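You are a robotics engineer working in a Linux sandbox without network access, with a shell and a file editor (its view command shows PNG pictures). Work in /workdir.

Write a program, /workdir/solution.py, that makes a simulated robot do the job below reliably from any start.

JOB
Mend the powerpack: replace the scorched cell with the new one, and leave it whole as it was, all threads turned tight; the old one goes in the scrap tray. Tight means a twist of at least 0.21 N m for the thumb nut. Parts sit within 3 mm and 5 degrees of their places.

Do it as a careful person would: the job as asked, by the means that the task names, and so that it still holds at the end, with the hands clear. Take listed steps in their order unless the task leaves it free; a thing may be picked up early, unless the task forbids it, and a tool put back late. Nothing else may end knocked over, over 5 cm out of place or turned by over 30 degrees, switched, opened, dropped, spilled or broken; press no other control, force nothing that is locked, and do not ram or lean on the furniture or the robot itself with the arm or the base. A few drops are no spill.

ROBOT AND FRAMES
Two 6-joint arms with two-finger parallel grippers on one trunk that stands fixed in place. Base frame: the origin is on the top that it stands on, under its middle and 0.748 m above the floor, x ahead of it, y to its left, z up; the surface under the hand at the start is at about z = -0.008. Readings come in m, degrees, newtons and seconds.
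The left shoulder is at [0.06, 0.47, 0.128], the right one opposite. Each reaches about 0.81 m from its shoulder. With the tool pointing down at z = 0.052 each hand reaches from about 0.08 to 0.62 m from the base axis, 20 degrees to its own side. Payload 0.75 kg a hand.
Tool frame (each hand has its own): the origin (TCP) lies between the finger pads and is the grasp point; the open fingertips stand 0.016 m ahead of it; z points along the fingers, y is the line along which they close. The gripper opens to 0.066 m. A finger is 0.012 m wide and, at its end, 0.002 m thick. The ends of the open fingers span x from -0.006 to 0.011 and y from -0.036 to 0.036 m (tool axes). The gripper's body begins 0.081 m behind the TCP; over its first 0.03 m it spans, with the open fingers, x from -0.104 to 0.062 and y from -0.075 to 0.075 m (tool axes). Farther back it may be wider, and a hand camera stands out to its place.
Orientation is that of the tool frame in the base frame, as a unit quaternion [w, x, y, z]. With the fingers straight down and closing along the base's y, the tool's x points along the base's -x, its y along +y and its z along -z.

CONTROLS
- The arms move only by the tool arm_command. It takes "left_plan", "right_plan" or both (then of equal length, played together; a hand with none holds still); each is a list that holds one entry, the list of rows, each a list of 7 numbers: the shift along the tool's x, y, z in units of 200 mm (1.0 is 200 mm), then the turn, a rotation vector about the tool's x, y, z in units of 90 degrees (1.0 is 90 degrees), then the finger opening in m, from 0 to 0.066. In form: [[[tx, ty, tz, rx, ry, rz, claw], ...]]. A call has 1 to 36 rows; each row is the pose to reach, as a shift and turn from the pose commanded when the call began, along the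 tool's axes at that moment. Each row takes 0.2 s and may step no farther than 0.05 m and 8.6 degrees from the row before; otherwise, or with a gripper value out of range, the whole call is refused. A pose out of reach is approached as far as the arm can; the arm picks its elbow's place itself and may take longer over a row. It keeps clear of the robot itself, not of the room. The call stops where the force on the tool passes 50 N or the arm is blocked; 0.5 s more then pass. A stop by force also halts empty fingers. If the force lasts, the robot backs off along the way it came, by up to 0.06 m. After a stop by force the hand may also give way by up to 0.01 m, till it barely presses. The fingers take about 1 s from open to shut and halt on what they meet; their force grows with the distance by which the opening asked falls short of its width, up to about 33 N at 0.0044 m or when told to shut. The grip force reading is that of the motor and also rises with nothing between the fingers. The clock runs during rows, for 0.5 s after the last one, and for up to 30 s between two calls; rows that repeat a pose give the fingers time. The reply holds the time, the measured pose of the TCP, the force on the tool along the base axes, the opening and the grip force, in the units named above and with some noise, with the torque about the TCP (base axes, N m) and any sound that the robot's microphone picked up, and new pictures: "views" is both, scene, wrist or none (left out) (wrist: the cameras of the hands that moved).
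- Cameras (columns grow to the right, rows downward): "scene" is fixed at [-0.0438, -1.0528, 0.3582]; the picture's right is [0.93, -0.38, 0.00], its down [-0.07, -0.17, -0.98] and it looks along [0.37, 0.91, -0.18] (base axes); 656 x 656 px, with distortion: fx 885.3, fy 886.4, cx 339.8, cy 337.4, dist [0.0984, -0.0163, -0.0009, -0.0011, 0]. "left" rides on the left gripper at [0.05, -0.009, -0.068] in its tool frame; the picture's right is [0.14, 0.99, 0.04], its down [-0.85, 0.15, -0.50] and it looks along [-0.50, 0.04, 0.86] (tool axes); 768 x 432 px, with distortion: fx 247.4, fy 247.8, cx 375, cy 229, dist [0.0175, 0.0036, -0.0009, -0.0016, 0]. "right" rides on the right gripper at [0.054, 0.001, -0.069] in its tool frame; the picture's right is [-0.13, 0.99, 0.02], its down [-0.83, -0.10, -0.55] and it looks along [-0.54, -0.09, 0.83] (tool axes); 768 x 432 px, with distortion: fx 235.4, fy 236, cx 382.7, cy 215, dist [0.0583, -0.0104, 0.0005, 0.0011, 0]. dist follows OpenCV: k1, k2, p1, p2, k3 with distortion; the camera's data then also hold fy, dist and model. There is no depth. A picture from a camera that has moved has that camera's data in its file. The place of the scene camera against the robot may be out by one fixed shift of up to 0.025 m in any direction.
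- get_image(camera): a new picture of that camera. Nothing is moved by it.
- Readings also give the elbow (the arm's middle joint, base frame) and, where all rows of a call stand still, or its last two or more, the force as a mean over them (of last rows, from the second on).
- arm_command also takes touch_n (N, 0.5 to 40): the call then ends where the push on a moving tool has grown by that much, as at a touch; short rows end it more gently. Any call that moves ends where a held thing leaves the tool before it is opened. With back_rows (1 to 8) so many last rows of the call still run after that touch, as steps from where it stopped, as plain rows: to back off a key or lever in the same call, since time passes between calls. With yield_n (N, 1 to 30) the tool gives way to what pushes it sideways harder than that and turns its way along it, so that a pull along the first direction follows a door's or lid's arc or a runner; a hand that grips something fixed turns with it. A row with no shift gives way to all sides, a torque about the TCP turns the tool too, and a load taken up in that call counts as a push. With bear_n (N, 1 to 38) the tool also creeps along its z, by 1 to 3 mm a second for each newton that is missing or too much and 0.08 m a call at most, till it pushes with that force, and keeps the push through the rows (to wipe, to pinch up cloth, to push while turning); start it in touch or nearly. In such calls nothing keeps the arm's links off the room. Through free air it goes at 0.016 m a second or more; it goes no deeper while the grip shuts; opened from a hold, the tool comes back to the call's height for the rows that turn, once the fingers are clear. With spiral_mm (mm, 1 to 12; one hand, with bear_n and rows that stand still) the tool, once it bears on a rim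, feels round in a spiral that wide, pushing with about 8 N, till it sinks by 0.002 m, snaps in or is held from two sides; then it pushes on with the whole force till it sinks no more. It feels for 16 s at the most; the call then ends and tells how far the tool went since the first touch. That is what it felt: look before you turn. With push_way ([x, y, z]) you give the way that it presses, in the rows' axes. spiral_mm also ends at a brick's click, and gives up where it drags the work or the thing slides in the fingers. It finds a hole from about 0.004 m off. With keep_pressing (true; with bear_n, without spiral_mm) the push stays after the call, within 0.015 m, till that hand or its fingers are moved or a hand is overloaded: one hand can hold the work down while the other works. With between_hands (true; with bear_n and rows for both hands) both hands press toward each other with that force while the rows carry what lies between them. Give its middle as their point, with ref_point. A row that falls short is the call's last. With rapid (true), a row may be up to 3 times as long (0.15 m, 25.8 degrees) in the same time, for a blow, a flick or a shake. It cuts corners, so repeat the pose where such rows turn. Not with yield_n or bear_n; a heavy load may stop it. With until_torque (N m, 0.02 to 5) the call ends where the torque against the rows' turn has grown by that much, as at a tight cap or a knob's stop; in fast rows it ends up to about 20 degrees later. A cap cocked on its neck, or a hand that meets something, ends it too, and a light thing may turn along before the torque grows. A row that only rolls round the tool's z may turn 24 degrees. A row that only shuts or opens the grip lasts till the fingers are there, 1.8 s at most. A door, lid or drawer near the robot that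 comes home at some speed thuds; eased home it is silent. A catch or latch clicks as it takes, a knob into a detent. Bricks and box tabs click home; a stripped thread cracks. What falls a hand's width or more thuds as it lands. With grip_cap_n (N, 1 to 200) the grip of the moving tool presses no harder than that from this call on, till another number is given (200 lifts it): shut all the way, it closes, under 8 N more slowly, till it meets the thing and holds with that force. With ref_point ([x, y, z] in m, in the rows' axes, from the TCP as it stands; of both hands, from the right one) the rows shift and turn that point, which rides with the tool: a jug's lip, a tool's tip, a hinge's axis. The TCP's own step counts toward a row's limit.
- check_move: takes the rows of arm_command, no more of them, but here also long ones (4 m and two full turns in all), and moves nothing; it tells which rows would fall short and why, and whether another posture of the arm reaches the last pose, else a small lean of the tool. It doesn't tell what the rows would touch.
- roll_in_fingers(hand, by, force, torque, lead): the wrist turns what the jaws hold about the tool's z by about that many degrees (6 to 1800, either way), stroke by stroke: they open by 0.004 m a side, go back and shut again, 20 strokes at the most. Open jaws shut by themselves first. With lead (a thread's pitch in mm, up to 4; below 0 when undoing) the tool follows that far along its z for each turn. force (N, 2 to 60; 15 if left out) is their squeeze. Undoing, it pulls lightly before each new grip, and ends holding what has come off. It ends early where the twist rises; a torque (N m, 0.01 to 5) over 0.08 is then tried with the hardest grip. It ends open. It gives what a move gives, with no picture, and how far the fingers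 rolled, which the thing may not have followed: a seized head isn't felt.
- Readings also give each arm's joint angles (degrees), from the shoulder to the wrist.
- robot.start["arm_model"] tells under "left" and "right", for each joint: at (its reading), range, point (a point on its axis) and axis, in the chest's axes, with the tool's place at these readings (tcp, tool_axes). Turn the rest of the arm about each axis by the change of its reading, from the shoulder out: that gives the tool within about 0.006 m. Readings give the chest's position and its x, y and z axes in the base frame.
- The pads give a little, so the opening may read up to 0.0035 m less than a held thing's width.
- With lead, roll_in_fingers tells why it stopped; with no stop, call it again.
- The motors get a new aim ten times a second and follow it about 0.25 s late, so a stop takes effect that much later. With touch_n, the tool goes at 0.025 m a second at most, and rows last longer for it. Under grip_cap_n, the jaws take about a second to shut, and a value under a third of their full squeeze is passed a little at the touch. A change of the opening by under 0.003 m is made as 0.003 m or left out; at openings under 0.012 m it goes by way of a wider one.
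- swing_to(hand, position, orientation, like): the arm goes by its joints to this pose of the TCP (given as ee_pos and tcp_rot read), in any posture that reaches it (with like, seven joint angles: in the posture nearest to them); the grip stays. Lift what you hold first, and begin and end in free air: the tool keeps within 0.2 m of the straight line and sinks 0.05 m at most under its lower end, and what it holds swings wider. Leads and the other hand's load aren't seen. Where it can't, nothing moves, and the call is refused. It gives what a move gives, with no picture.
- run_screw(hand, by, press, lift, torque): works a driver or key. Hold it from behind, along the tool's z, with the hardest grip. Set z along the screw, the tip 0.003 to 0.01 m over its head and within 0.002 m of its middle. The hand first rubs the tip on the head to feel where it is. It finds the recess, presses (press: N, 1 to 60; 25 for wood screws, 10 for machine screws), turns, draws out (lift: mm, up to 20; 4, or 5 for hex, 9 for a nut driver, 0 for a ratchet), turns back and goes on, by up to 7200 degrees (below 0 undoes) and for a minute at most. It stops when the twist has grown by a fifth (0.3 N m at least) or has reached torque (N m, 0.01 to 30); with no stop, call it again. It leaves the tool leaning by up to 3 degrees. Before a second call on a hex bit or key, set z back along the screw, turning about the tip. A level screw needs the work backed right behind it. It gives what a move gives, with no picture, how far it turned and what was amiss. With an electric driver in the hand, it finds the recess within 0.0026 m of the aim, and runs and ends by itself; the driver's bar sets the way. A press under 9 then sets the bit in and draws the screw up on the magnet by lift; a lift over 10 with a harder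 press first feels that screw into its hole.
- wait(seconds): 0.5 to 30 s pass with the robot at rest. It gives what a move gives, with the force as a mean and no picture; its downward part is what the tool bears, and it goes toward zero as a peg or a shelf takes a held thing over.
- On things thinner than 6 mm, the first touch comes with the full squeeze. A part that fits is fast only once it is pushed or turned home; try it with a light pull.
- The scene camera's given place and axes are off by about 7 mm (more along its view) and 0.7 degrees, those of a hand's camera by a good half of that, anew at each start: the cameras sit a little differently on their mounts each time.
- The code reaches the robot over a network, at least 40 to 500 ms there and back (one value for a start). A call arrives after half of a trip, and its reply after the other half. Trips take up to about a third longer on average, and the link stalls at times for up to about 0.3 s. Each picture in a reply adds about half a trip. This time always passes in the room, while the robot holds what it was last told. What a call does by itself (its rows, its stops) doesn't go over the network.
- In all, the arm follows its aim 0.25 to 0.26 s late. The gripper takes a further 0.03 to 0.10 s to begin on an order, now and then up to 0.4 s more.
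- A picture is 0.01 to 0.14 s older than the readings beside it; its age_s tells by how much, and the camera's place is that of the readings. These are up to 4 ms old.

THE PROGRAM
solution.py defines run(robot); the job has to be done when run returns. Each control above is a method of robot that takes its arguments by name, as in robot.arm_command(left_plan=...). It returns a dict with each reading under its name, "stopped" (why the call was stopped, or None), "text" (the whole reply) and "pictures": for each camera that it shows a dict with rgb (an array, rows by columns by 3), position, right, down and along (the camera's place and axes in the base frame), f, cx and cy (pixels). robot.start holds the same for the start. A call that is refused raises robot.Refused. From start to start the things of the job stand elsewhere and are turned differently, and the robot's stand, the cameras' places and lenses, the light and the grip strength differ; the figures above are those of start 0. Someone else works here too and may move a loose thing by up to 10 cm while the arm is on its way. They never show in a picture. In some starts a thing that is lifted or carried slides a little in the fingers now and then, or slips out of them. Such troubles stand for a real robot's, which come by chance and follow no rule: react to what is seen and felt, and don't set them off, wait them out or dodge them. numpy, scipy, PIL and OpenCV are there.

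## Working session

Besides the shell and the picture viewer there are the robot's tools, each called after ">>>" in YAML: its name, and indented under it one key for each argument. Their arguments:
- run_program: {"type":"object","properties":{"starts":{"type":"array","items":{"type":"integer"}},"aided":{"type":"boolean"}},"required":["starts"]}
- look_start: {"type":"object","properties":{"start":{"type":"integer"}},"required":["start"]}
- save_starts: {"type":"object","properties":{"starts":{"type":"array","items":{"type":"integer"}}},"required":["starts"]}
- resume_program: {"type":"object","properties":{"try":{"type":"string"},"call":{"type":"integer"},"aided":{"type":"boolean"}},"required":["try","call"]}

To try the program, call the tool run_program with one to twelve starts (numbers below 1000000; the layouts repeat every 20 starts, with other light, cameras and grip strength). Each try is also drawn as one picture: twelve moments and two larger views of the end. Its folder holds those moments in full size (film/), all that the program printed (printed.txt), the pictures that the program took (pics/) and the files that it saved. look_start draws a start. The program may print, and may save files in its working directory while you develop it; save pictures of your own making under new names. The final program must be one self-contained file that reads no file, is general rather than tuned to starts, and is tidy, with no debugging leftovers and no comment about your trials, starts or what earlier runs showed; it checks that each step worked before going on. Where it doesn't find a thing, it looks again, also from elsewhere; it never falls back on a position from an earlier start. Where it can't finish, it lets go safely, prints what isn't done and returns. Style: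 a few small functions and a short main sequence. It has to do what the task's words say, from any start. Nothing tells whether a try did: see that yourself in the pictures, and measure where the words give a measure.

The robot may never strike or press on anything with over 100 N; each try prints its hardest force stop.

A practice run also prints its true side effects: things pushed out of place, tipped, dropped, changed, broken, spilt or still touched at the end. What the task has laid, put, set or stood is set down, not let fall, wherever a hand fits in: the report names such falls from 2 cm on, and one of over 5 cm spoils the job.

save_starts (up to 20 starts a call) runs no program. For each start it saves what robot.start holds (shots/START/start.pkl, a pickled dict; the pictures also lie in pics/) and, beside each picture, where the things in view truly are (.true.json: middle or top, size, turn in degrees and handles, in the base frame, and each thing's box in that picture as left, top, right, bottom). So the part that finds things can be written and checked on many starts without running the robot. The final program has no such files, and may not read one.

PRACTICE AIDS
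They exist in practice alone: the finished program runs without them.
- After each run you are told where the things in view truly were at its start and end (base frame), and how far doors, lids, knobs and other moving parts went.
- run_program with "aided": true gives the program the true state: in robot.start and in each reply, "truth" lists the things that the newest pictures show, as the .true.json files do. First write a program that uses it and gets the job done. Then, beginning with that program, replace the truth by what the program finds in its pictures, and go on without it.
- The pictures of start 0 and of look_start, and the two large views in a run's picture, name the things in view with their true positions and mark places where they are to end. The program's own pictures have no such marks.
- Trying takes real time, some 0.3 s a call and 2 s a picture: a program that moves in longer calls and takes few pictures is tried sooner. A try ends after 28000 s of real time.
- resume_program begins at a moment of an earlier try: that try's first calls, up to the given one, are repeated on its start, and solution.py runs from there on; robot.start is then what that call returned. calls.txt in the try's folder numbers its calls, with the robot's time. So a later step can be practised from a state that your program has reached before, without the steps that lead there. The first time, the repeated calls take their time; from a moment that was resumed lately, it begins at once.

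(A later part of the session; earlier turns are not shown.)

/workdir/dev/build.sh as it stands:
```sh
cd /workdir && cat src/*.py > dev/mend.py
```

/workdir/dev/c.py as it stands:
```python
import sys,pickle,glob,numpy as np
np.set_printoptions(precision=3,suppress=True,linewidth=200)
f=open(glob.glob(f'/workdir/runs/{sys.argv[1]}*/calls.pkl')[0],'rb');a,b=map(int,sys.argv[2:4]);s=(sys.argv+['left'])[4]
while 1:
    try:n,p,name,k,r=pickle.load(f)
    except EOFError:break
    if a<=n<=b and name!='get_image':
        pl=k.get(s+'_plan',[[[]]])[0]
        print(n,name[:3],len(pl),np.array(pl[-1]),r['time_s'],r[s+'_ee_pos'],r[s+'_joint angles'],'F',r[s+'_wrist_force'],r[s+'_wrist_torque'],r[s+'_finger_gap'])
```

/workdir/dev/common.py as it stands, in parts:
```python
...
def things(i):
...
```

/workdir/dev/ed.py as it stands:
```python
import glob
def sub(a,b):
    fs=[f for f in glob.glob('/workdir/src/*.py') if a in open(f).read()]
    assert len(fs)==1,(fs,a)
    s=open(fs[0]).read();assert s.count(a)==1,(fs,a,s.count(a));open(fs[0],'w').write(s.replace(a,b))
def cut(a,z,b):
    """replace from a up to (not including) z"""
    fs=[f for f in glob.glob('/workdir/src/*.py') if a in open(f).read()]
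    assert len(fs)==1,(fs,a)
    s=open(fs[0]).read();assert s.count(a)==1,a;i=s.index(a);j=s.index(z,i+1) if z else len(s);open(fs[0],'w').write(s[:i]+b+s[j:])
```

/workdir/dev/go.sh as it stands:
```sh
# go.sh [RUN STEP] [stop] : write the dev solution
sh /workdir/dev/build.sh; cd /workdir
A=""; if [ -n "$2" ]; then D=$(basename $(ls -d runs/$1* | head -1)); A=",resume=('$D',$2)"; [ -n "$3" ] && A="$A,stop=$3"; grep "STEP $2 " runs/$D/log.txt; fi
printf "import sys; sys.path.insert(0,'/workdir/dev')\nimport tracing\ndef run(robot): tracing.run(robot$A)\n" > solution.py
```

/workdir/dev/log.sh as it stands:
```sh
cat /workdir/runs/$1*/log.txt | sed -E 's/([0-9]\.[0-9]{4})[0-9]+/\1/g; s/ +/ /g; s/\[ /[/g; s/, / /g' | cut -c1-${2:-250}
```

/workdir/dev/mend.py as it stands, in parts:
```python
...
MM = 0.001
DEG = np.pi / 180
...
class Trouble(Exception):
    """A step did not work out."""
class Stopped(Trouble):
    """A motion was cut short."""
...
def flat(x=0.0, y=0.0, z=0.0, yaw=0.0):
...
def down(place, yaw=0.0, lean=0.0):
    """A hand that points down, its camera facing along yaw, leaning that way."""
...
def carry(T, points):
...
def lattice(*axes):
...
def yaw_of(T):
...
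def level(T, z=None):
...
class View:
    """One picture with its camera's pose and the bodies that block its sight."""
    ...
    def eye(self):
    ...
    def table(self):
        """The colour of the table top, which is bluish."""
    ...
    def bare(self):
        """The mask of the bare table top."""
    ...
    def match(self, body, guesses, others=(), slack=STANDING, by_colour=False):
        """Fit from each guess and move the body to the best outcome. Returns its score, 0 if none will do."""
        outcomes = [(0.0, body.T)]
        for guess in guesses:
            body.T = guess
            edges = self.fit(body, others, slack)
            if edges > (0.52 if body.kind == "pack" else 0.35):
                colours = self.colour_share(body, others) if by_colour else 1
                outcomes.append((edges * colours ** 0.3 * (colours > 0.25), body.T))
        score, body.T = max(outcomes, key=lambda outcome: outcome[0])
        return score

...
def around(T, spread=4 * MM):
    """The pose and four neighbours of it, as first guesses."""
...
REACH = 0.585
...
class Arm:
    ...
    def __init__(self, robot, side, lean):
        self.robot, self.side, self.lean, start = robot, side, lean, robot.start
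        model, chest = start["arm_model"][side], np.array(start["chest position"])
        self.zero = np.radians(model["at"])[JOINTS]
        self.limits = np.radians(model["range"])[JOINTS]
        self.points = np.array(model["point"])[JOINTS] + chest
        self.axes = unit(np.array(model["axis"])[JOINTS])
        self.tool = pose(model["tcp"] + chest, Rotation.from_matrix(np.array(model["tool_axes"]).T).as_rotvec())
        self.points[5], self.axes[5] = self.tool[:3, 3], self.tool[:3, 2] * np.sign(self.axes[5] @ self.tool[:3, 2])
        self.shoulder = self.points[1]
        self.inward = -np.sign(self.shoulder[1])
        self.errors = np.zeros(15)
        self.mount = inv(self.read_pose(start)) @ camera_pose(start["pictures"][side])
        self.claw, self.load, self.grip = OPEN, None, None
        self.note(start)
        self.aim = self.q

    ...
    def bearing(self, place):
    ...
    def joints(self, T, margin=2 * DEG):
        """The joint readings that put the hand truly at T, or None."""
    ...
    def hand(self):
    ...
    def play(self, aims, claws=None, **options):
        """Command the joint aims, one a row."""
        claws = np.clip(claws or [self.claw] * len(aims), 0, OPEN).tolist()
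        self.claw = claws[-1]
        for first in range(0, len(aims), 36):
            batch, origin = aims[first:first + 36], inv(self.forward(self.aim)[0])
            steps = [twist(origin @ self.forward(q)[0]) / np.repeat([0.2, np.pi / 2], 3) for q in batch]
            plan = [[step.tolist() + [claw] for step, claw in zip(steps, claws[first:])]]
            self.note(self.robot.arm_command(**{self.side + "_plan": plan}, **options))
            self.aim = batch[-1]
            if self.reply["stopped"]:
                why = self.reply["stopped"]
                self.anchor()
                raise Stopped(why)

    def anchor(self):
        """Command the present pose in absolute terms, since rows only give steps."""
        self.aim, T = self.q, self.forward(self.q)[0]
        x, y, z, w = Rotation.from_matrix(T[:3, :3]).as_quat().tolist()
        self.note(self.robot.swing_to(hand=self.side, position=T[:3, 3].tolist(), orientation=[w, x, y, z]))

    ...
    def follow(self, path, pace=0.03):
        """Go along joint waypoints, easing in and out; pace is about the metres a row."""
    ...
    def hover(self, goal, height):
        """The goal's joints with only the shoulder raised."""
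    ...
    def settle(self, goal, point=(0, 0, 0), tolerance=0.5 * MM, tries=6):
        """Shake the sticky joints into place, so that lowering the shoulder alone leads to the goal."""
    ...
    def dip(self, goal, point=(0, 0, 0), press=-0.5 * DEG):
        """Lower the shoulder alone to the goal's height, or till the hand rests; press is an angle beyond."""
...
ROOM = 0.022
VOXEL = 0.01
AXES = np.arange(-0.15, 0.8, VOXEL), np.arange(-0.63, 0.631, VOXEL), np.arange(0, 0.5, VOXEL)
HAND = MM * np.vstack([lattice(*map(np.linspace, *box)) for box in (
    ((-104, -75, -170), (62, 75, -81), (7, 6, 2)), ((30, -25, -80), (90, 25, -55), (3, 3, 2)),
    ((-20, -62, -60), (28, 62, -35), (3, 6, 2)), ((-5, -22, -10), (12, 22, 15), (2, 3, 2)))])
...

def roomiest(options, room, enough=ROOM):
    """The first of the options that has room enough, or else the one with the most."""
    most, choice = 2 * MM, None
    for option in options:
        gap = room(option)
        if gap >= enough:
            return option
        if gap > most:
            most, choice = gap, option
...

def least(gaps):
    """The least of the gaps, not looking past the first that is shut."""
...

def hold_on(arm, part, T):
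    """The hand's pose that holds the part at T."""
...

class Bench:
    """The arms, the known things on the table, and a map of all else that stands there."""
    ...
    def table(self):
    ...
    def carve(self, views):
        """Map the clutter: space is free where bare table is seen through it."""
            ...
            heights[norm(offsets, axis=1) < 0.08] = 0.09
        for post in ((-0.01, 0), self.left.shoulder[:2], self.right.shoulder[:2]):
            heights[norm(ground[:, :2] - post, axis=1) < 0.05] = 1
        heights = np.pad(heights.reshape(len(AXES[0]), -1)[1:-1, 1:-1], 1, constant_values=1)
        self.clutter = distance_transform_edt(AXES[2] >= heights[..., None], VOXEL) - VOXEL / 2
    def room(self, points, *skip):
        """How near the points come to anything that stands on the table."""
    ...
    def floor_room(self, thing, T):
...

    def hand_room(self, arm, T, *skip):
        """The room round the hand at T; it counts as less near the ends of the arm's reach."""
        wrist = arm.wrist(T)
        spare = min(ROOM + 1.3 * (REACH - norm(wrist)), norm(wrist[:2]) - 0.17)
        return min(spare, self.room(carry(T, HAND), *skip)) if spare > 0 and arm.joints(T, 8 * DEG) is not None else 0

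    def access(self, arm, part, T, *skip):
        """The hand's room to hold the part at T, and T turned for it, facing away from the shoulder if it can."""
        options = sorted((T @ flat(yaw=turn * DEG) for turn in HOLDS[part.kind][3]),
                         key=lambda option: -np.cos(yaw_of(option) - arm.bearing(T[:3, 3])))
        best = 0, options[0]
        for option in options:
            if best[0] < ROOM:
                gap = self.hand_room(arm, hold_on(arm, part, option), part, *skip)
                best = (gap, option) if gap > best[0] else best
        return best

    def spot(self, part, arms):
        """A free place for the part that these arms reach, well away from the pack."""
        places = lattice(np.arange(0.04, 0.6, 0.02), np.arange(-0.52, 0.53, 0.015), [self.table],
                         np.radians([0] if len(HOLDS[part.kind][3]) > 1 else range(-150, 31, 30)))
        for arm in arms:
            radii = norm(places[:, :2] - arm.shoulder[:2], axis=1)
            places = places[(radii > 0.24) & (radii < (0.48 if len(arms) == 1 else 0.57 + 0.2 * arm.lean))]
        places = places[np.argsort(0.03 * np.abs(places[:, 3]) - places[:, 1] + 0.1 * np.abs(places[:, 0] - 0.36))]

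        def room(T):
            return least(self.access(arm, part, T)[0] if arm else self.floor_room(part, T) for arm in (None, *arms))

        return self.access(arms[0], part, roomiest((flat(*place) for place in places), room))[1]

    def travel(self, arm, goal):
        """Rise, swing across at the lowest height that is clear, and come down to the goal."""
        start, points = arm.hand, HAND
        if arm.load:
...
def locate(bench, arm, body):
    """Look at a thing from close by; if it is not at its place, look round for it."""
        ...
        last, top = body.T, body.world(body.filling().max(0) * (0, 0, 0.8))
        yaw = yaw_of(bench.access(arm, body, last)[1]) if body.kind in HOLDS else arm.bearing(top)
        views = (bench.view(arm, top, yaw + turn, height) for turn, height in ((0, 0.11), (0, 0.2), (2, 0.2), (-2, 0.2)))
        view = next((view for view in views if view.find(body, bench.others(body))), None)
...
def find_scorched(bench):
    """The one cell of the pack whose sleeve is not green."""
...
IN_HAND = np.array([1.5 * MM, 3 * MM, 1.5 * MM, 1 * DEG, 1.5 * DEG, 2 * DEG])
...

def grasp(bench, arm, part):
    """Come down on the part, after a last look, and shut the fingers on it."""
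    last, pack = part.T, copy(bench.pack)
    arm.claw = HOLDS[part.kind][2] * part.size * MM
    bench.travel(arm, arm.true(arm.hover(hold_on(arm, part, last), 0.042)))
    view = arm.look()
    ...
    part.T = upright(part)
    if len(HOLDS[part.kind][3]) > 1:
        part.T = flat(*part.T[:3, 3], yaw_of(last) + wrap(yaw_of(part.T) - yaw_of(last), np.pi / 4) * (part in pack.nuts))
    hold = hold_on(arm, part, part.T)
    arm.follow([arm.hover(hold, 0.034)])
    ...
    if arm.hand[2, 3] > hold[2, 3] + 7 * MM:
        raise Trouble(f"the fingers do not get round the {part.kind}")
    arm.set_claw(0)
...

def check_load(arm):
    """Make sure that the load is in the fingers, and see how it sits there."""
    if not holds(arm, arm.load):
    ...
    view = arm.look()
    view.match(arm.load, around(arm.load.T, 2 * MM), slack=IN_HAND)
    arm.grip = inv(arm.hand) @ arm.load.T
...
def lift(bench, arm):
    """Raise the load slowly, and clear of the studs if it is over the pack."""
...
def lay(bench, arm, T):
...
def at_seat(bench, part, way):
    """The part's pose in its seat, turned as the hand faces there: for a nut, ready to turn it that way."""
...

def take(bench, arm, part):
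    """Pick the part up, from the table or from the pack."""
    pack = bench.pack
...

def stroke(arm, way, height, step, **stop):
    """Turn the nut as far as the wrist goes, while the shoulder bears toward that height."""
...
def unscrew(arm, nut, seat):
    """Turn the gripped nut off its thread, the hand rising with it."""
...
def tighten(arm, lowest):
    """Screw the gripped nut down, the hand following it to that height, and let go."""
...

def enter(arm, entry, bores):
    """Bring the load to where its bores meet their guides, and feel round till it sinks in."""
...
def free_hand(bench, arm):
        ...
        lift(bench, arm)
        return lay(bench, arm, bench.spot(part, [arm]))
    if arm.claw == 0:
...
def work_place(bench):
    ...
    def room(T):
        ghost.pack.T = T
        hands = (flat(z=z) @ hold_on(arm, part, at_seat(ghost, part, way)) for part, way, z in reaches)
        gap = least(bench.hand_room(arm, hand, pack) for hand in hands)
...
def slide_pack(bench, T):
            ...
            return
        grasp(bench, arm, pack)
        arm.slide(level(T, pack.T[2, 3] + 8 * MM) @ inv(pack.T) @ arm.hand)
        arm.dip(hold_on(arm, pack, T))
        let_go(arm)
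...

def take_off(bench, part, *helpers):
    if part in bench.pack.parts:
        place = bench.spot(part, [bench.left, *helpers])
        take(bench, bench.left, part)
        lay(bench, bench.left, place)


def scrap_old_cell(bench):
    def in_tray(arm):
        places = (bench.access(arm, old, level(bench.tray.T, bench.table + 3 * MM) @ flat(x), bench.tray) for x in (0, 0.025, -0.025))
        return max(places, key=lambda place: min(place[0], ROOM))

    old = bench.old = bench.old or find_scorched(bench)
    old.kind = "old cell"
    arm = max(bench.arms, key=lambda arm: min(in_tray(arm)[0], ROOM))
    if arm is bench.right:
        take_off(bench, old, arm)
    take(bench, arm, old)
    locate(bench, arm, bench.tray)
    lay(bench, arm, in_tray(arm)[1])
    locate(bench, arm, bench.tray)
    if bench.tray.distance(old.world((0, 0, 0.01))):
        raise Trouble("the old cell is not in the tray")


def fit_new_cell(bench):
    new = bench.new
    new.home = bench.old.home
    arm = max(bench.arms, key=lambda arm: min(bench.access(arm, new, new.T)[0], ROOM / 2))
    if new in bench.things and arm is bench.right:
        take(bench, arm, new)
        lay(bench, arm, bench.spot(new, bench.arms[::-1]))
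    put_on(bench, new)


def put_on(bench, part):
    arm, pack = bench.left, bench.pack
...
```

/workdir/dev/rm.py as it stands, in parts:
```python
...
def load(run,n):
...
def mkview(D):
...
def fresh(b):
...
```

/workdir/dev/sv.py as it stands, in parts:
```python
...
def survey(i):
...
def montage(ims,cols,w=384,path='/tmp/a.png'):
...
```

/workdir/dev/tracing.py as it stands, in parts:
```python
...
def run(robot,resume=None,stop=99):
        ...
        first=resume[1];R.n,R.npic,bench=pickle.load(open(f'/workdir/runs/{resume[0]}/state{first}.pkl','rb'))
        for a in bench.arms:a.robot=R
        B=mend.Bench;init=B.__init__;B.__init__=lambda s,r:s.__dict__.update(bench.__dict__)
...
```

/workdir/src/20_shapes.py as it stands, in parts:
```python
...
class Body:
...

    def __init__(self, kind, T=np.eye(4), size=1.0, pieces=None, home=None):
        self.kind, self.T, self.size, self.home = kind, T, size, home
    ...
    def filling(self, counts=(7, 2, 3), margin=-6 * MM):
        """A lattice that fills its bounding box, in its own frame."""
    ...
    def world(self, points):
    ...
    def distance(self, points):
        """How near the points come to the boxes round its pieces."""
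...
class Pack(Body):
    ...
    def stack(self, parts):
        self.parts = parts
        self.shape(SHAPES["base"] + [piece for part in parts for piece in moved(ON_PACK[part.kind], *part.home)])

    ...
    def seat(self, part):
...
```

View /tmp/a.png

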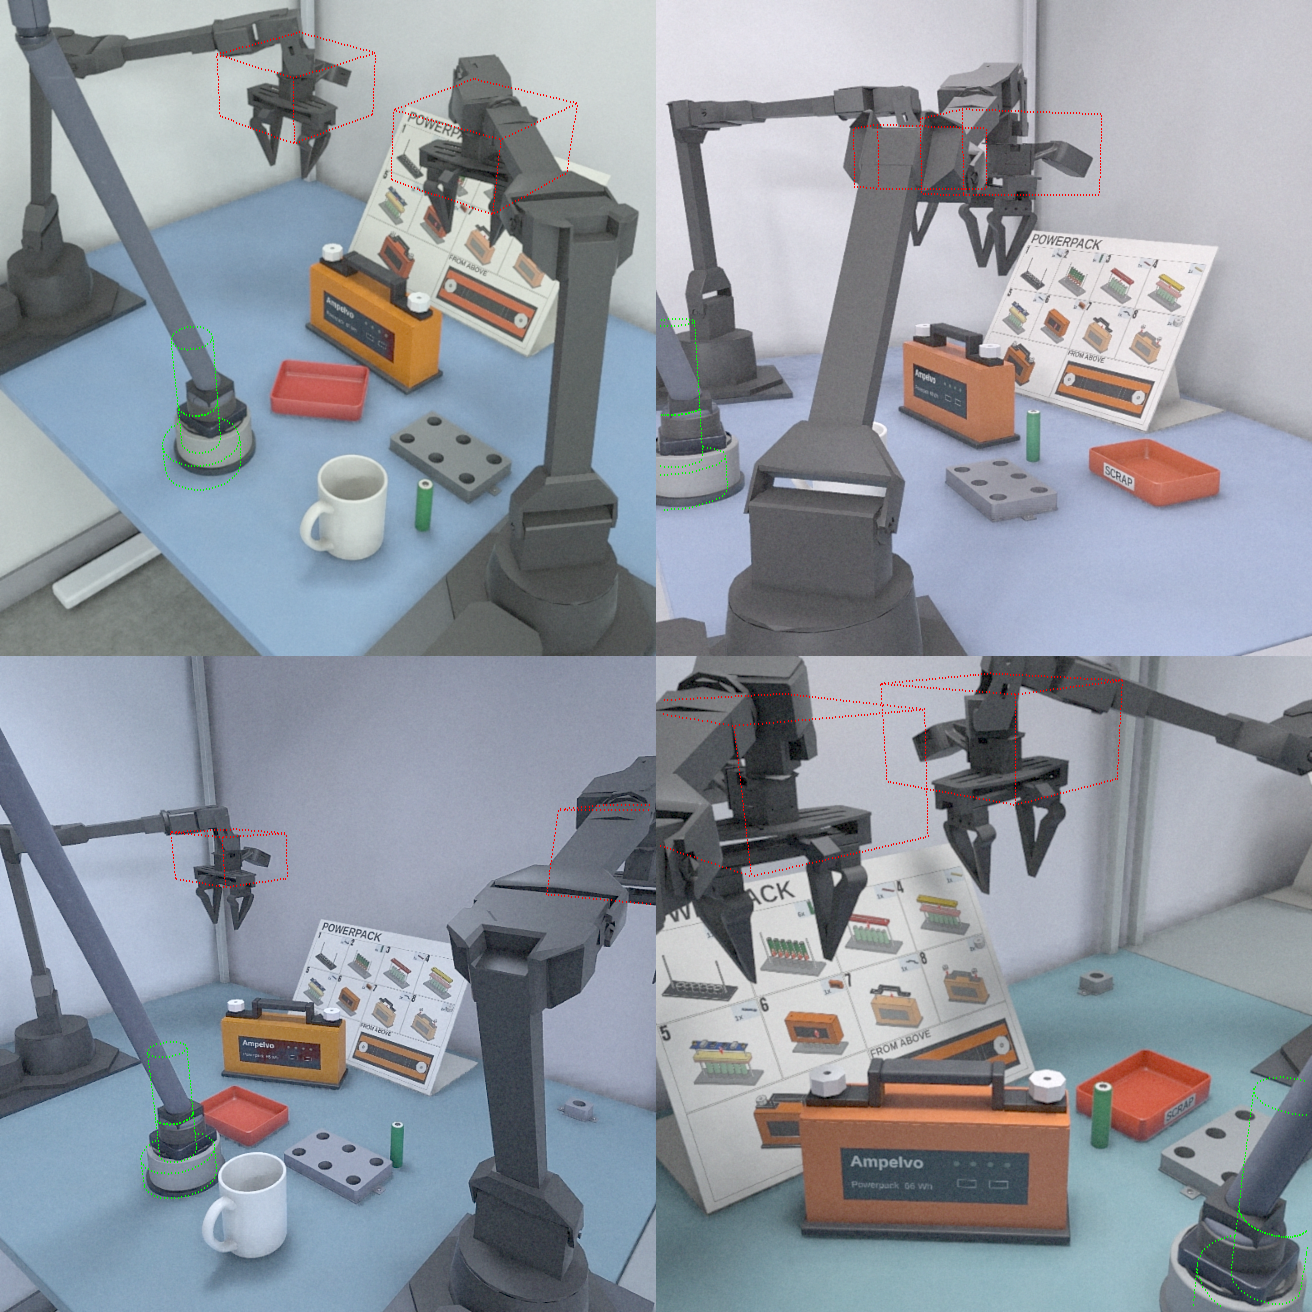

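```bash
cd /workdir/dev; python - <<'E'
from ed import *
cut("HAND = MM * np.vstack","def roomiest",'''HAND = MM * np.vstack([lattice(*map(np.linspace, *box)) for box in (  # corners and counts of points
    ((-25, -75, -110), (25, 75, -77), (4, 10, 2)), ((-35, -35, -220), (35, 35, -140), (2, 2, 3)),
    ((-104, -22, -145), (-45, 22, -95), (4, 3, 2)), ((40, -15, -80), (62, 15, -56), (2, 2, 2)),
    ((-20, -60, -55), (26, 60, -36), (3, 7, 2)), ((-12, -38, -15), (16, 38, -15), (2, 5, 1)),
    ((-3, -24, 0), (11, 24, 15), (2, 3, 2)))])
HOLDS = {  # the height at which a thing is pinched, its width there, the opening for it, its symmetry
    "bar": (8.5, 36, 52, 1), "pad": (10, 36, 52, 1), "board": (5.5, 40, 56, 1), "hood": (83, 56, 70, 1),
    "handle": (23, 24, 42, 1), "pack": (130, 24, 46, 1), "nut": (11.5, 27, 36, 8),
    "cell": (52, 18, 40, 18), "old cell": (52, 18, 40, 18),
}


''')
cut("def hold_on(arm, part, T):","class Bench",'''def hold_on(part, lean=0.0, shift=0.0, turn=0.0):
    """The hand's pose in the frame of the part that it holds."""
    pinch = down((shift, 0, HOLDS[part.kind][0] * part.size * MM), turn, lean)
    return pinch @ flat(0 if part.kind == "nut" else -3 * MM, 0, -8 * MM)


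''')
cut("        for post in ((-0.01, 0), self.left","        heights = np.pad(heights",'''            heights[norm(offsets, axis=1) < 0.05] = 1
        heights[norm(ground[:, :2], axis=1) < 0.035] = 0.13
        heights[(ground[:, 0] < 0) & (np.abs(ground[:, 1]) < 0.035)] = 1
''')
cut("    def hand_room(self, arm, T, *skip):","    def travel(",'''    def hand_room(self, arm, T, *skip):
        """The room round the hand at T; it counts as less near the table and the ends of the arm's reach."""
        wrist, points = arm.wrist(T), carry(T, HAND)
        spare = min(ROOM + 1.3 * (REACH - norm(wrist)), norm(wrist[:2]) - 0.17,
                    points[HAND[:, 2] < -0.03, 2].min() - self.table + ROOM / 2)
        return min(spare, self.room(points, *skip)) if spare > 0 and arm.joints(T, 8 * DEG) is not None else 0

    def access(self, arm, hold, part, T, *skip):
        """The hand's room to hold the part at T, and T turned for it, facing away from the shoulder if it can."""
        count, best = HOLDS[part.kind][3], (0, T)
        options = [T @ flat(yaw=2 * np.pi * k / count) for k in range(count)]
        for option in sorted(options, key=lambda option: (option @ hold)[:2, 0] @ (T[:2, 3] - arm.shoulder[:2])):
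            if best[0] < ROOM and abs((option @ hold)[2, 1]) < 0.2:
                gap = self.hand_room(arm, option @ hold, part, *skip)
                best = (gap, option) if gap > best[0] else best
        return best

    def spot(self, part, *users):
        """A free place for the part, well away from the pack, that suits each pair of arm and hold."""
        places = lattice(np.arange(0.04, 0.6, 0.02), np.arange(-0.52, 0.53, 0.015), [self.table],
                         np.radians([0] if HOLDS[part.kind][3] > 1 else range(-150, 31, 30)))
        arms = {arm for arm, _ in users}
        for arm in arms:
            radii = norm(places[:, :2] - arm.shoulder[:2], axis=1)
            places = places[(radii > 0.24) & (radii < (0.48 if len(arms) == 1 else 0.57 + 0.2 * arm.lean))]
        places = places[np.argsort(0.03 * np.abs(places[:, 3]) - places[:, 1] + 0.1 * np.abs(places[:, 0] - 0.36))]

        def gaps(T):
            yield self.floor_room(part, T)
            yield from (self.access(*user, part, T)[0] for user in users)

        return self.access(*users[0], part, roomiest((flat(*place) for place in places), lambda T: least(gaps(T))))[1]

''')
sub('''        yaw = yaw_of(bench.access(arm, body, last)[1]) if body.kind in HOLDS else arm.bearing(top)
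''','''        yaw = arm.bearing(top)
        if body.kind in HOLDS:
            yaw = yaw_of(bench.access(arm, hold_on(body, arm.lean), body, last)[1])
''')
sub("def grasp(bench, arm, part):","def grasp(bench, arm, part, hold):")
sub("arm.hover(hold_on(arm, part, last), 0.042)","arm.hover(last @ hold, 0.042)")
sub("    if len(HOLDS[part.kind][3]) > 1:\n","    if HOLDS[part.kind][3] > 1:\n")
cut("    hold = hold_on(arm, part, part.T)",'        raise Trouble(f"the fingers do not get','''    goal = part.T @ hold
    arm.follow([arm.hover(goal, 0.034)])
    arm.settle(goal)
    arm.dip(goal)
    if arm.hand[2, 3] > goal[2, 3] + 7 * MM:
''')
sub("def check_load(arm):","def check_load(arm, *others):")
sub("around(arm.load.T, 2 * MM), slack=IN_HAND)","around(arm.load.T, 2 * MM), others, IN_HAND)")
cut("def take(bench, arm, part):","def stroke(",'''def pick_up(bench, arm, hold, part):
    """Pick the part up from the table."""
    part.T = bench.access(arm, hold, part, part.T)[1]
    grasp(bench, arm, part, hold)
    arm.load, arm.grip = part, inv(arm.hand) @ part.T
    lift(bench, arm)


def fetch(bench, arm, part):
    """Take the part from the table; where the arm cannot get at it, it is first moved by any hand and hold."""
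    plain = arm, hold_on(part, arm.lean)
    shifts = (0, 0.03, -0.03) if HOLDS[part.kind][3] == 1 else [0]
    holds = [hold_on(part, *way) for way in product(np.radians([0, 25, -25, 45, -45]), shifts, (0, np.pi))]
    for _ in range(3):
        nearer = min(bench.arms, key=lambda other: norm(part.T[:3, 3] - other.shoulder) - 0.15 * (other is arm))
        locate(bench, nearer, part)
        if bench.access(*plain, part, part.T)[0] > ROOM / 3:
            return pick_up(bench, *plain, part)
        helper, hold = roomiest(product(bench.arms, holds), lambda user: bench.access(*user, part, part.T)[0])
        pick_up(bench, helper, hold, part)
        lay(bench, helper, bench.spot(part, (helper, hold), plain))
    raise Trouble(f"the {arm.side} hand cannot get at the {part.kind}")


def take_out(bench, part):
    """Take the part off the pack."""
    arm, pack = bench.left, bench.pack
    locate(bench, arm, pack)
    part.T = at_seat(bench, part, 1)
    grasp(bench, arm, part, hold_on(part))
    if part in pack.nuts:
        unscrew(arm, part, pack.seat(part))
    pack.stack([other for other in pack.parts if other is not part])
    bench.things.append(part)
    arm.load, arm.grip = part, inv(arm.hand) @ part.T
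    lift(bench, arm)


''')
sub("def enter(arm, entry, bores):","def enter(arm, pack, entry, bores):")
sub("        check_load(arm)\n        if (carry","        check_load(arm, pack)\n        if (carry")
sub("    take(bench, arm, part)\n    seat = aim","    fetch(bench, arm, part)\n    seat = aim")
sub("bench.spot(part, [arm])","bench.spot(part, (arm, inv(arm.grip)))")
sub("flat(z=z) @ hold_on(arm, part, at_seat(ghost, part, way))","flat(z=z) @ at_seat(ghost, part, way) @ hold_on(part)")
sub("grasp(bench, arm, pack)","grasp(bench, arm, pack, hold_on(pack))")
sub("arm.dip(hold_on(arm, pack, T))","arm.dip(T @ hold_on(pack))")
cut("def take_off(bench, part, *helpers):","def put_on(",'''def take_off(bench, part, *helpers):
    if part in bench.pack.parts:
        place = bench.spot(part, *((arm, hold_on(part, arm.lean)) for arm in (bench.left, *helpers)))
        take_out(bench, part)
        lay(bench, bench.left, place)


def scrap_old_cell(bench):
    def in_tray(arm):
        floor = level(bench.tray.T, bench.table + 3 * MM)
        places = (bench.access(arm, hold_on(old, arm.lean), old, floor @ flat(x), bench.tray) for x in (0, 0.025, -0.025))
        return max(places, key=lambda place: min(place[0], ROOM))

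    old = bench.old = bench.old or find_scorched(bench)
    old.kind = "old cell"
    arm = max(bench.arms, key=lambda arm: min(in_tray(arm)[0], ROOM))
    if arm is bench.left and old in bench.pack.parts:
        take_out(bench, old)
    else:
        take_off(bench, old, arm)
        fetch(bench, arm, old)
    locate(bench, arm, bench.tray)
    lay(bench, arm, in_tray(arm)[1])
    locate(bench, arm, bench.tray)
    if bench.tray.distance(old.world((0, 0, 0.01))):
        raise Trouble("the old cell is not in the tray")


def fit_new_cell(bench):
    bench.new.home = bench.old.home
    put_on(bench, bench.new)


''')
sub("            grasp(bench, arm, part)\n        tighten(arm, hold_on(arm, part, pack.seat(part))[2, 3])","            grasp(bench, arm, part, hold_on(part))\n        tighten(arm, (pack.seat(part) @ hold_on(part))[2, 3])")
sub('''    holds = [hold_on(part, *way) for way in product(np.radians([0, 25, -25, 45, -45]), shifts, (0, np.pi))]''','''    ways = [hold_on(part, *way) for way in product(np.radians([25, 0, -25, 45, -45]), shifts, (0, np.pi))]''')
sub("product(bench.arms, holds)","product(bench.arms, ways)")
sub('(0.52 if body.kind == "pack" else 0.35)','body.support')
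sub('''    def __init__(self, kind, T=np.eye(4), size=1.0, pieces=None, home=None):''','''    support = 0.35  # the share of its edges that a picture has to show

    def __init__(self, kind, T=np.eye(4), size=1.0, pieces=None, home=None):''')
sub('''        self.parts = parts
''','''        self.parts, self.support = parts, 0.52 if self.layers[0] in parts else 0.42
''')
E
sh go.sh 032 11; python - <<'E'
from rm import *
n,p,B=pickle.load(open('/workdir/runs/032_start3/state11.pkl','rb'))
for b in B.things+B.pack.parts:fresh(b)
pickle.dump((n,p,B),open('/workdir/runs/032_start3/state11.pkl','wb'))
print([(b.kind,b.T[:2,3]*1e3) for b in B.things])
E
sed -i "s/^        for a in bench.arms:a.robot=R$/        for a in bench.arms:a.robot=R\n        for b in bench.things+bench.pack.parts:b.stack(b.parts) if b.kind=='pack' else b.shape(mend.SHAPES[b.kind])/" tracing.py
```

```text
[427 p104]  === STEP 11 put_on bar t1215 cpu82
[('pack', array([281.2, 133. ])), ('tray', array([ 312.9, -162.4])), ('nut', array([359.7, 515.3])), ('nut', array([299.3, 514.1])), ('handle', array([358.8, 454.8])), ('hood', array([359.3, 381.7])), ('board', array([119.8, 227.5])), ('pad', array([ 99.2, 153.7])), ('bar', array([139.9,   5.3])), ('old cell', array([ 313.9, -160.1]))]
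```

>>> resume_program:
  try: "032_start3"
  call: 427
  aided: true

```text
start 3: the program ran to its end; ended at 1270 s after 27 calls; force stops 0; side effects: none; picture: runs/033_start3/film.png
truly, at the start (base frame, m): powerpack base middle [0.294, 0.137, 0.058], turned -103.0 degrees; cell middle [0.22, -0.336, 0.024], turned 164.0 degrees; pack hood middle [0.294, 0.137, 0.052], turned -103.0 degrees; carrying handle middle [0.294, 0.137, 0.121], turned -103.0 degrees; thumb nut middle [0.314, 0.227, 0.121], turned -103.0 degrees; thumb nut middle [0.273, 0.048, 0.121], turned -126.0 degrees; pack scrap top [0.322, -0.155, -0.006], turned 146.0 degrees; leaflet middle [0.521, 0.004, 0.123], turned -84.0 degrees
truly, at the end (base frame, m): powerpack base middle [0.293, 0.138, 0.058], turned -103.0 degrees; cell middle [0.308, 0.201, 0.034], turned -103.0 degrees; cell middle [0.302, 0.176, 0.034], turned -103.0 degrees; cell middle [0.296, 0.15, 0.034], turned -103.0 degrees; cell middle [0.29, 0.125, 0.034], turned 69.0 degrees; cell middle [0.284, 0.1, 0.034], turned -103.0 degrees; cell middle [0.278, 0.074, 0.034], turned -103.0 degrees; contact bar middle [0.083, 0.024, -0.006], turned -84.0 degrees; pack hood middle [0.367, 0.387, 0.042], turned 1.0 degrees; scorched cell middle [0.323, -0.152, 0.028], turned -70.0 degrees; pack scrap top [0.322, -0.155, -0.006], turned 146.0 degrees; scrap tray middle [0.322, -0.155, 0.005], turned 146.0 degrees; leaflet middle [0.521, 0.004, 0.123], turned -84.0 degrees
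put on bar: the fingers missed the bar
put on bar: row 1 steps farther than a row can; nothing moved
put on bar: row 1 steps farther than a row can; nothing moved
put on bar: row 1 steps farther than a row can; nothing moved
put on bar: row 1 steps farther than a row can; nothing moved
Not done: put on bar, put on pad, put on board, put on hood, put on handle, put on nut, put on nut, put pack back, clear hands
```

```bash
cd /workdir; sh dev/log.sh 033 150 | tail -32; cd dev; python aims.py 033 11 445 456
```

```text
[427 p104] === STEP 11 put_on bar t0 cpu1
[427 p104] > locate left pack t0
[429 p105] match pack 0.59 c0.83 d [-0.3 -0.4 0.8 -0.2 0.2 -0. ] err[-12.1 -4.6 0.5] tilt0
[429 p105] > locate left bar t1218
[431 p106] match bar 0.95 c1.00 d [-0. 0. 1.7 0. 0.2 -0. ] err[-14. -3.7 1.4] tilt0
[431 p106] > grasp left bar [3. 0. 16.9 -0. ] t1223
[433 p107] match bar 0.94 c1.00 d [-0.7 -0.2 -0.1 -0. 0.1 -0. ] err[-14.2 -3. 1.3] tilt0
[436 p107] settle [-0. 0.4 0. -0.3 -0.4 0.1]
[439 p107] dip [0.3 1.6 -1.8 0.1 -0.4 0.2] lag-0.16
[440 p107] set_claw gap 0.0
[440 p107] TROUBLE in grasp the fingers missed the bar
[441 p107] > locate left pack t1244
[443 p108] match pack 0.58 c0.83 d [-0.6 -0.4 0.6 -0.3 0.2 0. ] err[-12. -4.4 0.4] tilt0
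[443 p108] > locate left bar t1249
[445 p109] match bar 0.93 c1.00 d [-14.4 -70.9 1. -0.3 0.1 5. ] err[-14.1 -3.7 0.7] tilt0
[447 p110] match bar 0.89 c1.00 d [-0.8 0.3 2.7 -0. 0.2 0. ] err[-13.8 -3. 2.5] tilt0
[447 p110] > grasp left bar [-33.5 0. 16.6 -0. ] t1261
[448 p110] arm_command left hand out of reach approached as far as the arm can: row 19 (row 19: the arm can't take that pose from this posture; short 
[449 p111] match bar 0.90 c0.90 d [-0. -0.2 0.9 -0.1 0.2 -0.1] err[-14.1 -3. 3.4] tilt0
[450 p111] arm_command left hand out of reach approached as far as the arm can: row 1 (row 1: the arm can't take that pose from this posture; short by
[451 p111] REFUSED arm_command row 1 steps farther than a row can; nothing moved
[451 p111] > locate left pack t1268
[452 p111] REFUSED arm_command row 1 steps farther than a row can; nothing moved
[452 p111] > locate left pack t1268
[453 p111] REFUSED arm_command row 1 steps farther than a row can; nothing moved
[453 p111] > locate left pack t1268
[454 p111] REFUSED arm_command row 1 steps farther than a row can; nothing moved
[454 p111] END t1268 cpu6
446 26 aim [ 89.23  -2.06 116.49  -2.05  63.04   0.12] lag [-0.21 -0.01 -0.01  0.16 -0.32 -0.26] [ 63.63 148.27 104.53]
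448 25 aim [  91.48    6.23  136.93 -524.02   17.24  523.  ] lag [  -0.13    9.53    3.52 -459.74   15.49  459.98] [ 59.59  50.62 102.38]
450 8 aim [  91.2     7.15  136.91 -704.1   -16.96  703.05] lag [  -0.39   10.45    3.27 -639.09  -18.14  639.55] [ 58.1   51.18 101.67]
```

```bash
cd /workdir; grep "out of reach" runs/033*/log.txt | cut -c1-700; cd dev; python c.py 033 446 450; python - <<'E'
from rm import *
n,p,B=pickle.load(open('/workdir/runs/032_start3/state11.pkl','rb'));a=B.left
bar=B.things[8];bar.T=flat(.069,.021,-.01,-84*DEG)
for lean in(25,-25,45,-45):
  for sh in(0,.03,-.03):
    H=bar.T@hold_on(bar,lean*DEG,sh);q=a.joints(H);print(lean,sh,None if q is None else q/DEG,round(B.hand_room(a,H,bar)*1e3),round(B.hand_room(B.right,H,bar)*1e3))
E
```

```text
[448 p110] arm_command  left hand out of reach, approached as far as the arm can: row 19 (row 19: the arm can't take that pose from this posture; short by 0.015 m and 4.0 degrees)
[450 p111] arm_command  left hand out of reach, approached as far as the arm can: row 1 (row 1: the arm can't take that pose from this posture; short by 0.046 m and 6.0 degrees)
446 arm 26 [ 0.532 -0.425 -0.028  0.006 -0.002 -0.053  0.066] 1261.0 [0.0701, 0.1404, 0.1064] [89.4, -2.0, 0.0, 116.5, -2.2, 63.3, 0.4] F [-0.5, -0.9, 4.3] [0.3, 0.02, 0.06] 0.0659
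448 arm 25 [-0.495 -0.037  0.248 -0.029 -0.565 -0.     0.054] 1266.9 [0.0535, 0.0473, 0.1071] [91.6, -3.3, 0.0, 133.4, -64.3, 1.7, 63.0] F [-1.5, -1.0, 0.6] [0.15, -0.15, 0.24] 0.0538
450 arm 8 [ 0.035  0.007  0.017 -0.002  0.013 -0.001  0.054] 1268.5 [0.052, 0.048, 0.1063] [91.6, -3.3, 0.0, 133.6, -65.0, 1.2, 63.5] F [-2.8, -1.1, 0.6] [0.11, -0.13, 0.22] 0.0538
25 0 [ 90.   17.5 116.   -8.9  19.4   7.6] -5 0
25 0.03 [ 89.5  21.7 108.8  -7.6  22.4   5.9] -5 0
25 -0.03 [ 90.5  13.3 122.8 -10.5  16.8   9.7] -3 0
-25 0 [88.  46.2 64.1 -0.3 92.3 -0.4] -5 -5
-25 0.03 [87.8 53.7 49.6 -0.4 99.3 -0.4] -5 -5
-25 -0.03 [88.3 40.2 75.5 -0.2 86.8 -0.4] -5 -5
45 0 [ 91.1  16.2 130.5  21.  -14.8 -21.6] -5 0
45 0.03 [ 90.5  19.7 123.9  25.4 -11.9 -26.7] -5 0
45 -0.03 [ 91.9  12.7 136.9  18.8 -17.7 -18.7] 2 0
-45 0 None 0 0
-45 0.03 None 0 0
-45 -0.03 [ 87.8  56.8  51.9   1.  113.8  -0.2] -5 0
```

```bash
cd /workdir/dev; python - <<'E'
from ed import *
sub('''        self.points = np.array(model["point"])''','''        self.limits[4, 0] = 8 * DEG  # the wrist cannot pass through its stretched pose
        self.points = np.array(model["point"])''')
cut('''            if self.reply["stopped"]:''','''    def anchor''','''            why = self.reply["stopped"] or "out of reach" * ("out of reach" in self.reply["text"])
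            if why:
                self.anchor()
                raise Stopped(why)

''')
E
sh build.sh; cat >> rm.py <<'E'
def state(run,k):
    S=pickle.load(open(glob.glob(f'/workdir/runs/{run}*')[0]+f'/state{k}.pkl','rb'));B=S[2]
    for b in B.things+B.pack.parts:fresh(b)
    for a in B.arms:a.limits[4,0]=8*DEG
    return S
def recarve(run):
    n,p,B=state(run,1);B.carve([mkview(load(run,k)[0]) for k in range(1,p+1)]);return B.clutter.astype('float32')
def cmap(B,extra=()):
    H=(B.clutter<0).sum(2)
    im=cv2.applyColorMap(np.clip(H*16,0,255).astype('uint8'),cv2.COLORMAP_JET)[:,:,::-1]
    im=cv2.resize(im,None,fx=6,fy=6,interpolation=cv2.INTER_NEAREST).copy()
    def px(p):return int((p[1]-AXES[1][0])/VOXEL*6+3),int((p[0]-AXES[0][0])/VOXEL*6+3)
    for t in B.things+list(extra):
        c=t.world(t.filling((2,2,1),0))[[0,1,3,2]];cv2.polylines(im,[np.array([px(x) for x in c])],True,(255,255,255) if t in B.things else (255,0,255),1)
    return im[::-1,::-1]
E
python - <<'E'
from rm import *
n,p,B=state('032',11);a=B.left;B.clutter=recarve('032')
pickle.dump((n,p,B),open('/workdir/runs/032_start3/state11.pkl','wb'))
bar=B.things[8];bar.T=flat(.069,.021,-.01,-84*DEG)
for lean in(0,25,-25,45,-45):
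  print(lean,[(round(B.hand_room(a,H,bar)*1e3),round(B.hand_room(B.right,H2,bar)*1e3)) for sh in(0,.03,-.03,.06,-.06) for H,H2 in[(bar.T@hold_on(bar,lean*DEG,sh),bar.T@hold_on(bar,lean*DEG,sh,np.pi))]])
montage([cmap(B)],1,760)
E
```

```text
0 [(-5, -5), (-5, -5), (-5, -5), (-5, -5), (10, 16)]
25 [(-5, -5), (-5, -5), (7, -5), (-5, 10), (0, -5)]
-25 [(-5, 0), (-5, -5), (-5, 0), (0, -5), (-5, 0)]
45 [(0, 0), (0, 0), (0, 0), (0, 0), (0, 0)]
-45 [(0, 0), (0, 0), (-5, 0), (0, 0), (-5, 0)]
```

View /tmp/a.png

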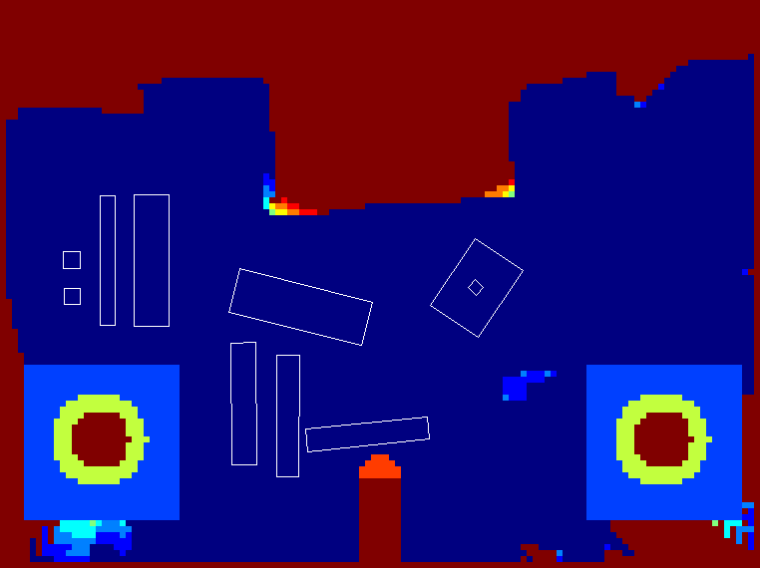

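```bash
cd /workdir/dev; python - <<'E'
from rm import *
ims=[]
for n in(4,5,6,15):
    v=mkview(load('032',n)[0]);ims+=[v.picture['rgb'],v.picture['rgb']*(1-.7*v.bare[...,None]*np.array([1,0,1]))];print(v.table)
    t=np.log((cv2.GaussianBlur(v.rgb,(0,0),.8)+5)/(v.table+5));ims.append(128+600*(t-t.mean(2,keepdims=True)))
montage(ims,3,480)
import sv
for i in range(20):
    st,out,T=sv.survey(i);import types;B=Bench(types.SimpleNamespace(start=st));r=[]
    for side,q,gap,pic,_ in (out[1],out[-2]):
        v=View(pic);v.q,v.gap=q,gap;getattr(B,side).place(v);r+=[v.table,round(float(np.log(v.table+5).std()),2)]
    print(i,*r,end=' | ')
E
```

```text
[ 91.  103.3 111.3]
[ 91.2 103.6 111.7]
[120. 140. 160.]
[119.4 138.6 159.3]
0 [144.7 179.  248.3] 0.22 [113.9 148.5 193.4] 0.21 | 1 [ 97.8 121.1 135.5] 0.13 [107.6 121.  145. ] 0.12 | 2 [123.3 149.1 162.6] 0.11 [130.  151.  166.7] 0.1 | 3 [145.8 199.  249.8] 0.22 [124.5 154.2 209.5] 0.21 | 4 [ 87.8 121.6 147.7] 0.21 [114.8 140.  166.8] 0.15 | 5 [147.6 170.5 186.5] 0.09 [140.4 160.9 197.1] 0.14 | 6 [127.2 156.9 165.6] 0.11 [ 86.6  99.  107.1] 0.08 | 7 [ 79.3 106.1 117.9] 0.16 [ 79.  111.1 117.3] 0.17 | 8 [118.1 145.9 171.4] 0.15 [107.6 133.2 166.3] 0.17 | 9 [140.6 173.7 198.5] 0.14 [116.9 147.7 158.2] 0.12 | 10 [ 95.5 121.  154.9] 0.19 [ 98.3 129.1 187.5] 0.26 | 11 [108.9 141.1 148. ] 0.13 [110.1 131.5 142.8] 0.1 | 12 [108.6 124.1 147.3] 0.12 [115.1 124.5 145. ] 0.09 | 13 [116.7 149.  172. ] 0.15 [134.  149.8 167.5] 0.09 | 14 [138.1 180.7 204.9] 0.16 [110.4 134.1 147.5] 0.12 | 15 [101.1 148.2 163.1] 0.2 [ 96.3 151.4 157.4] 0.21 | 16 [126.2 165.5 178.8] 0.14 [141.4 172.5 192.3] 0.12 | 17 [112.1 131.1 184.9] 0.2 [153.8 153.3 191.8] 0.1 | 18 [124.4 141.8 155.7] 0.09 [153.4 182.2 188. ] 0.09 | 19 [122.3 170.9 200. ] 0.2 [141.9 177.4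 204.1] 0.15 | 
```

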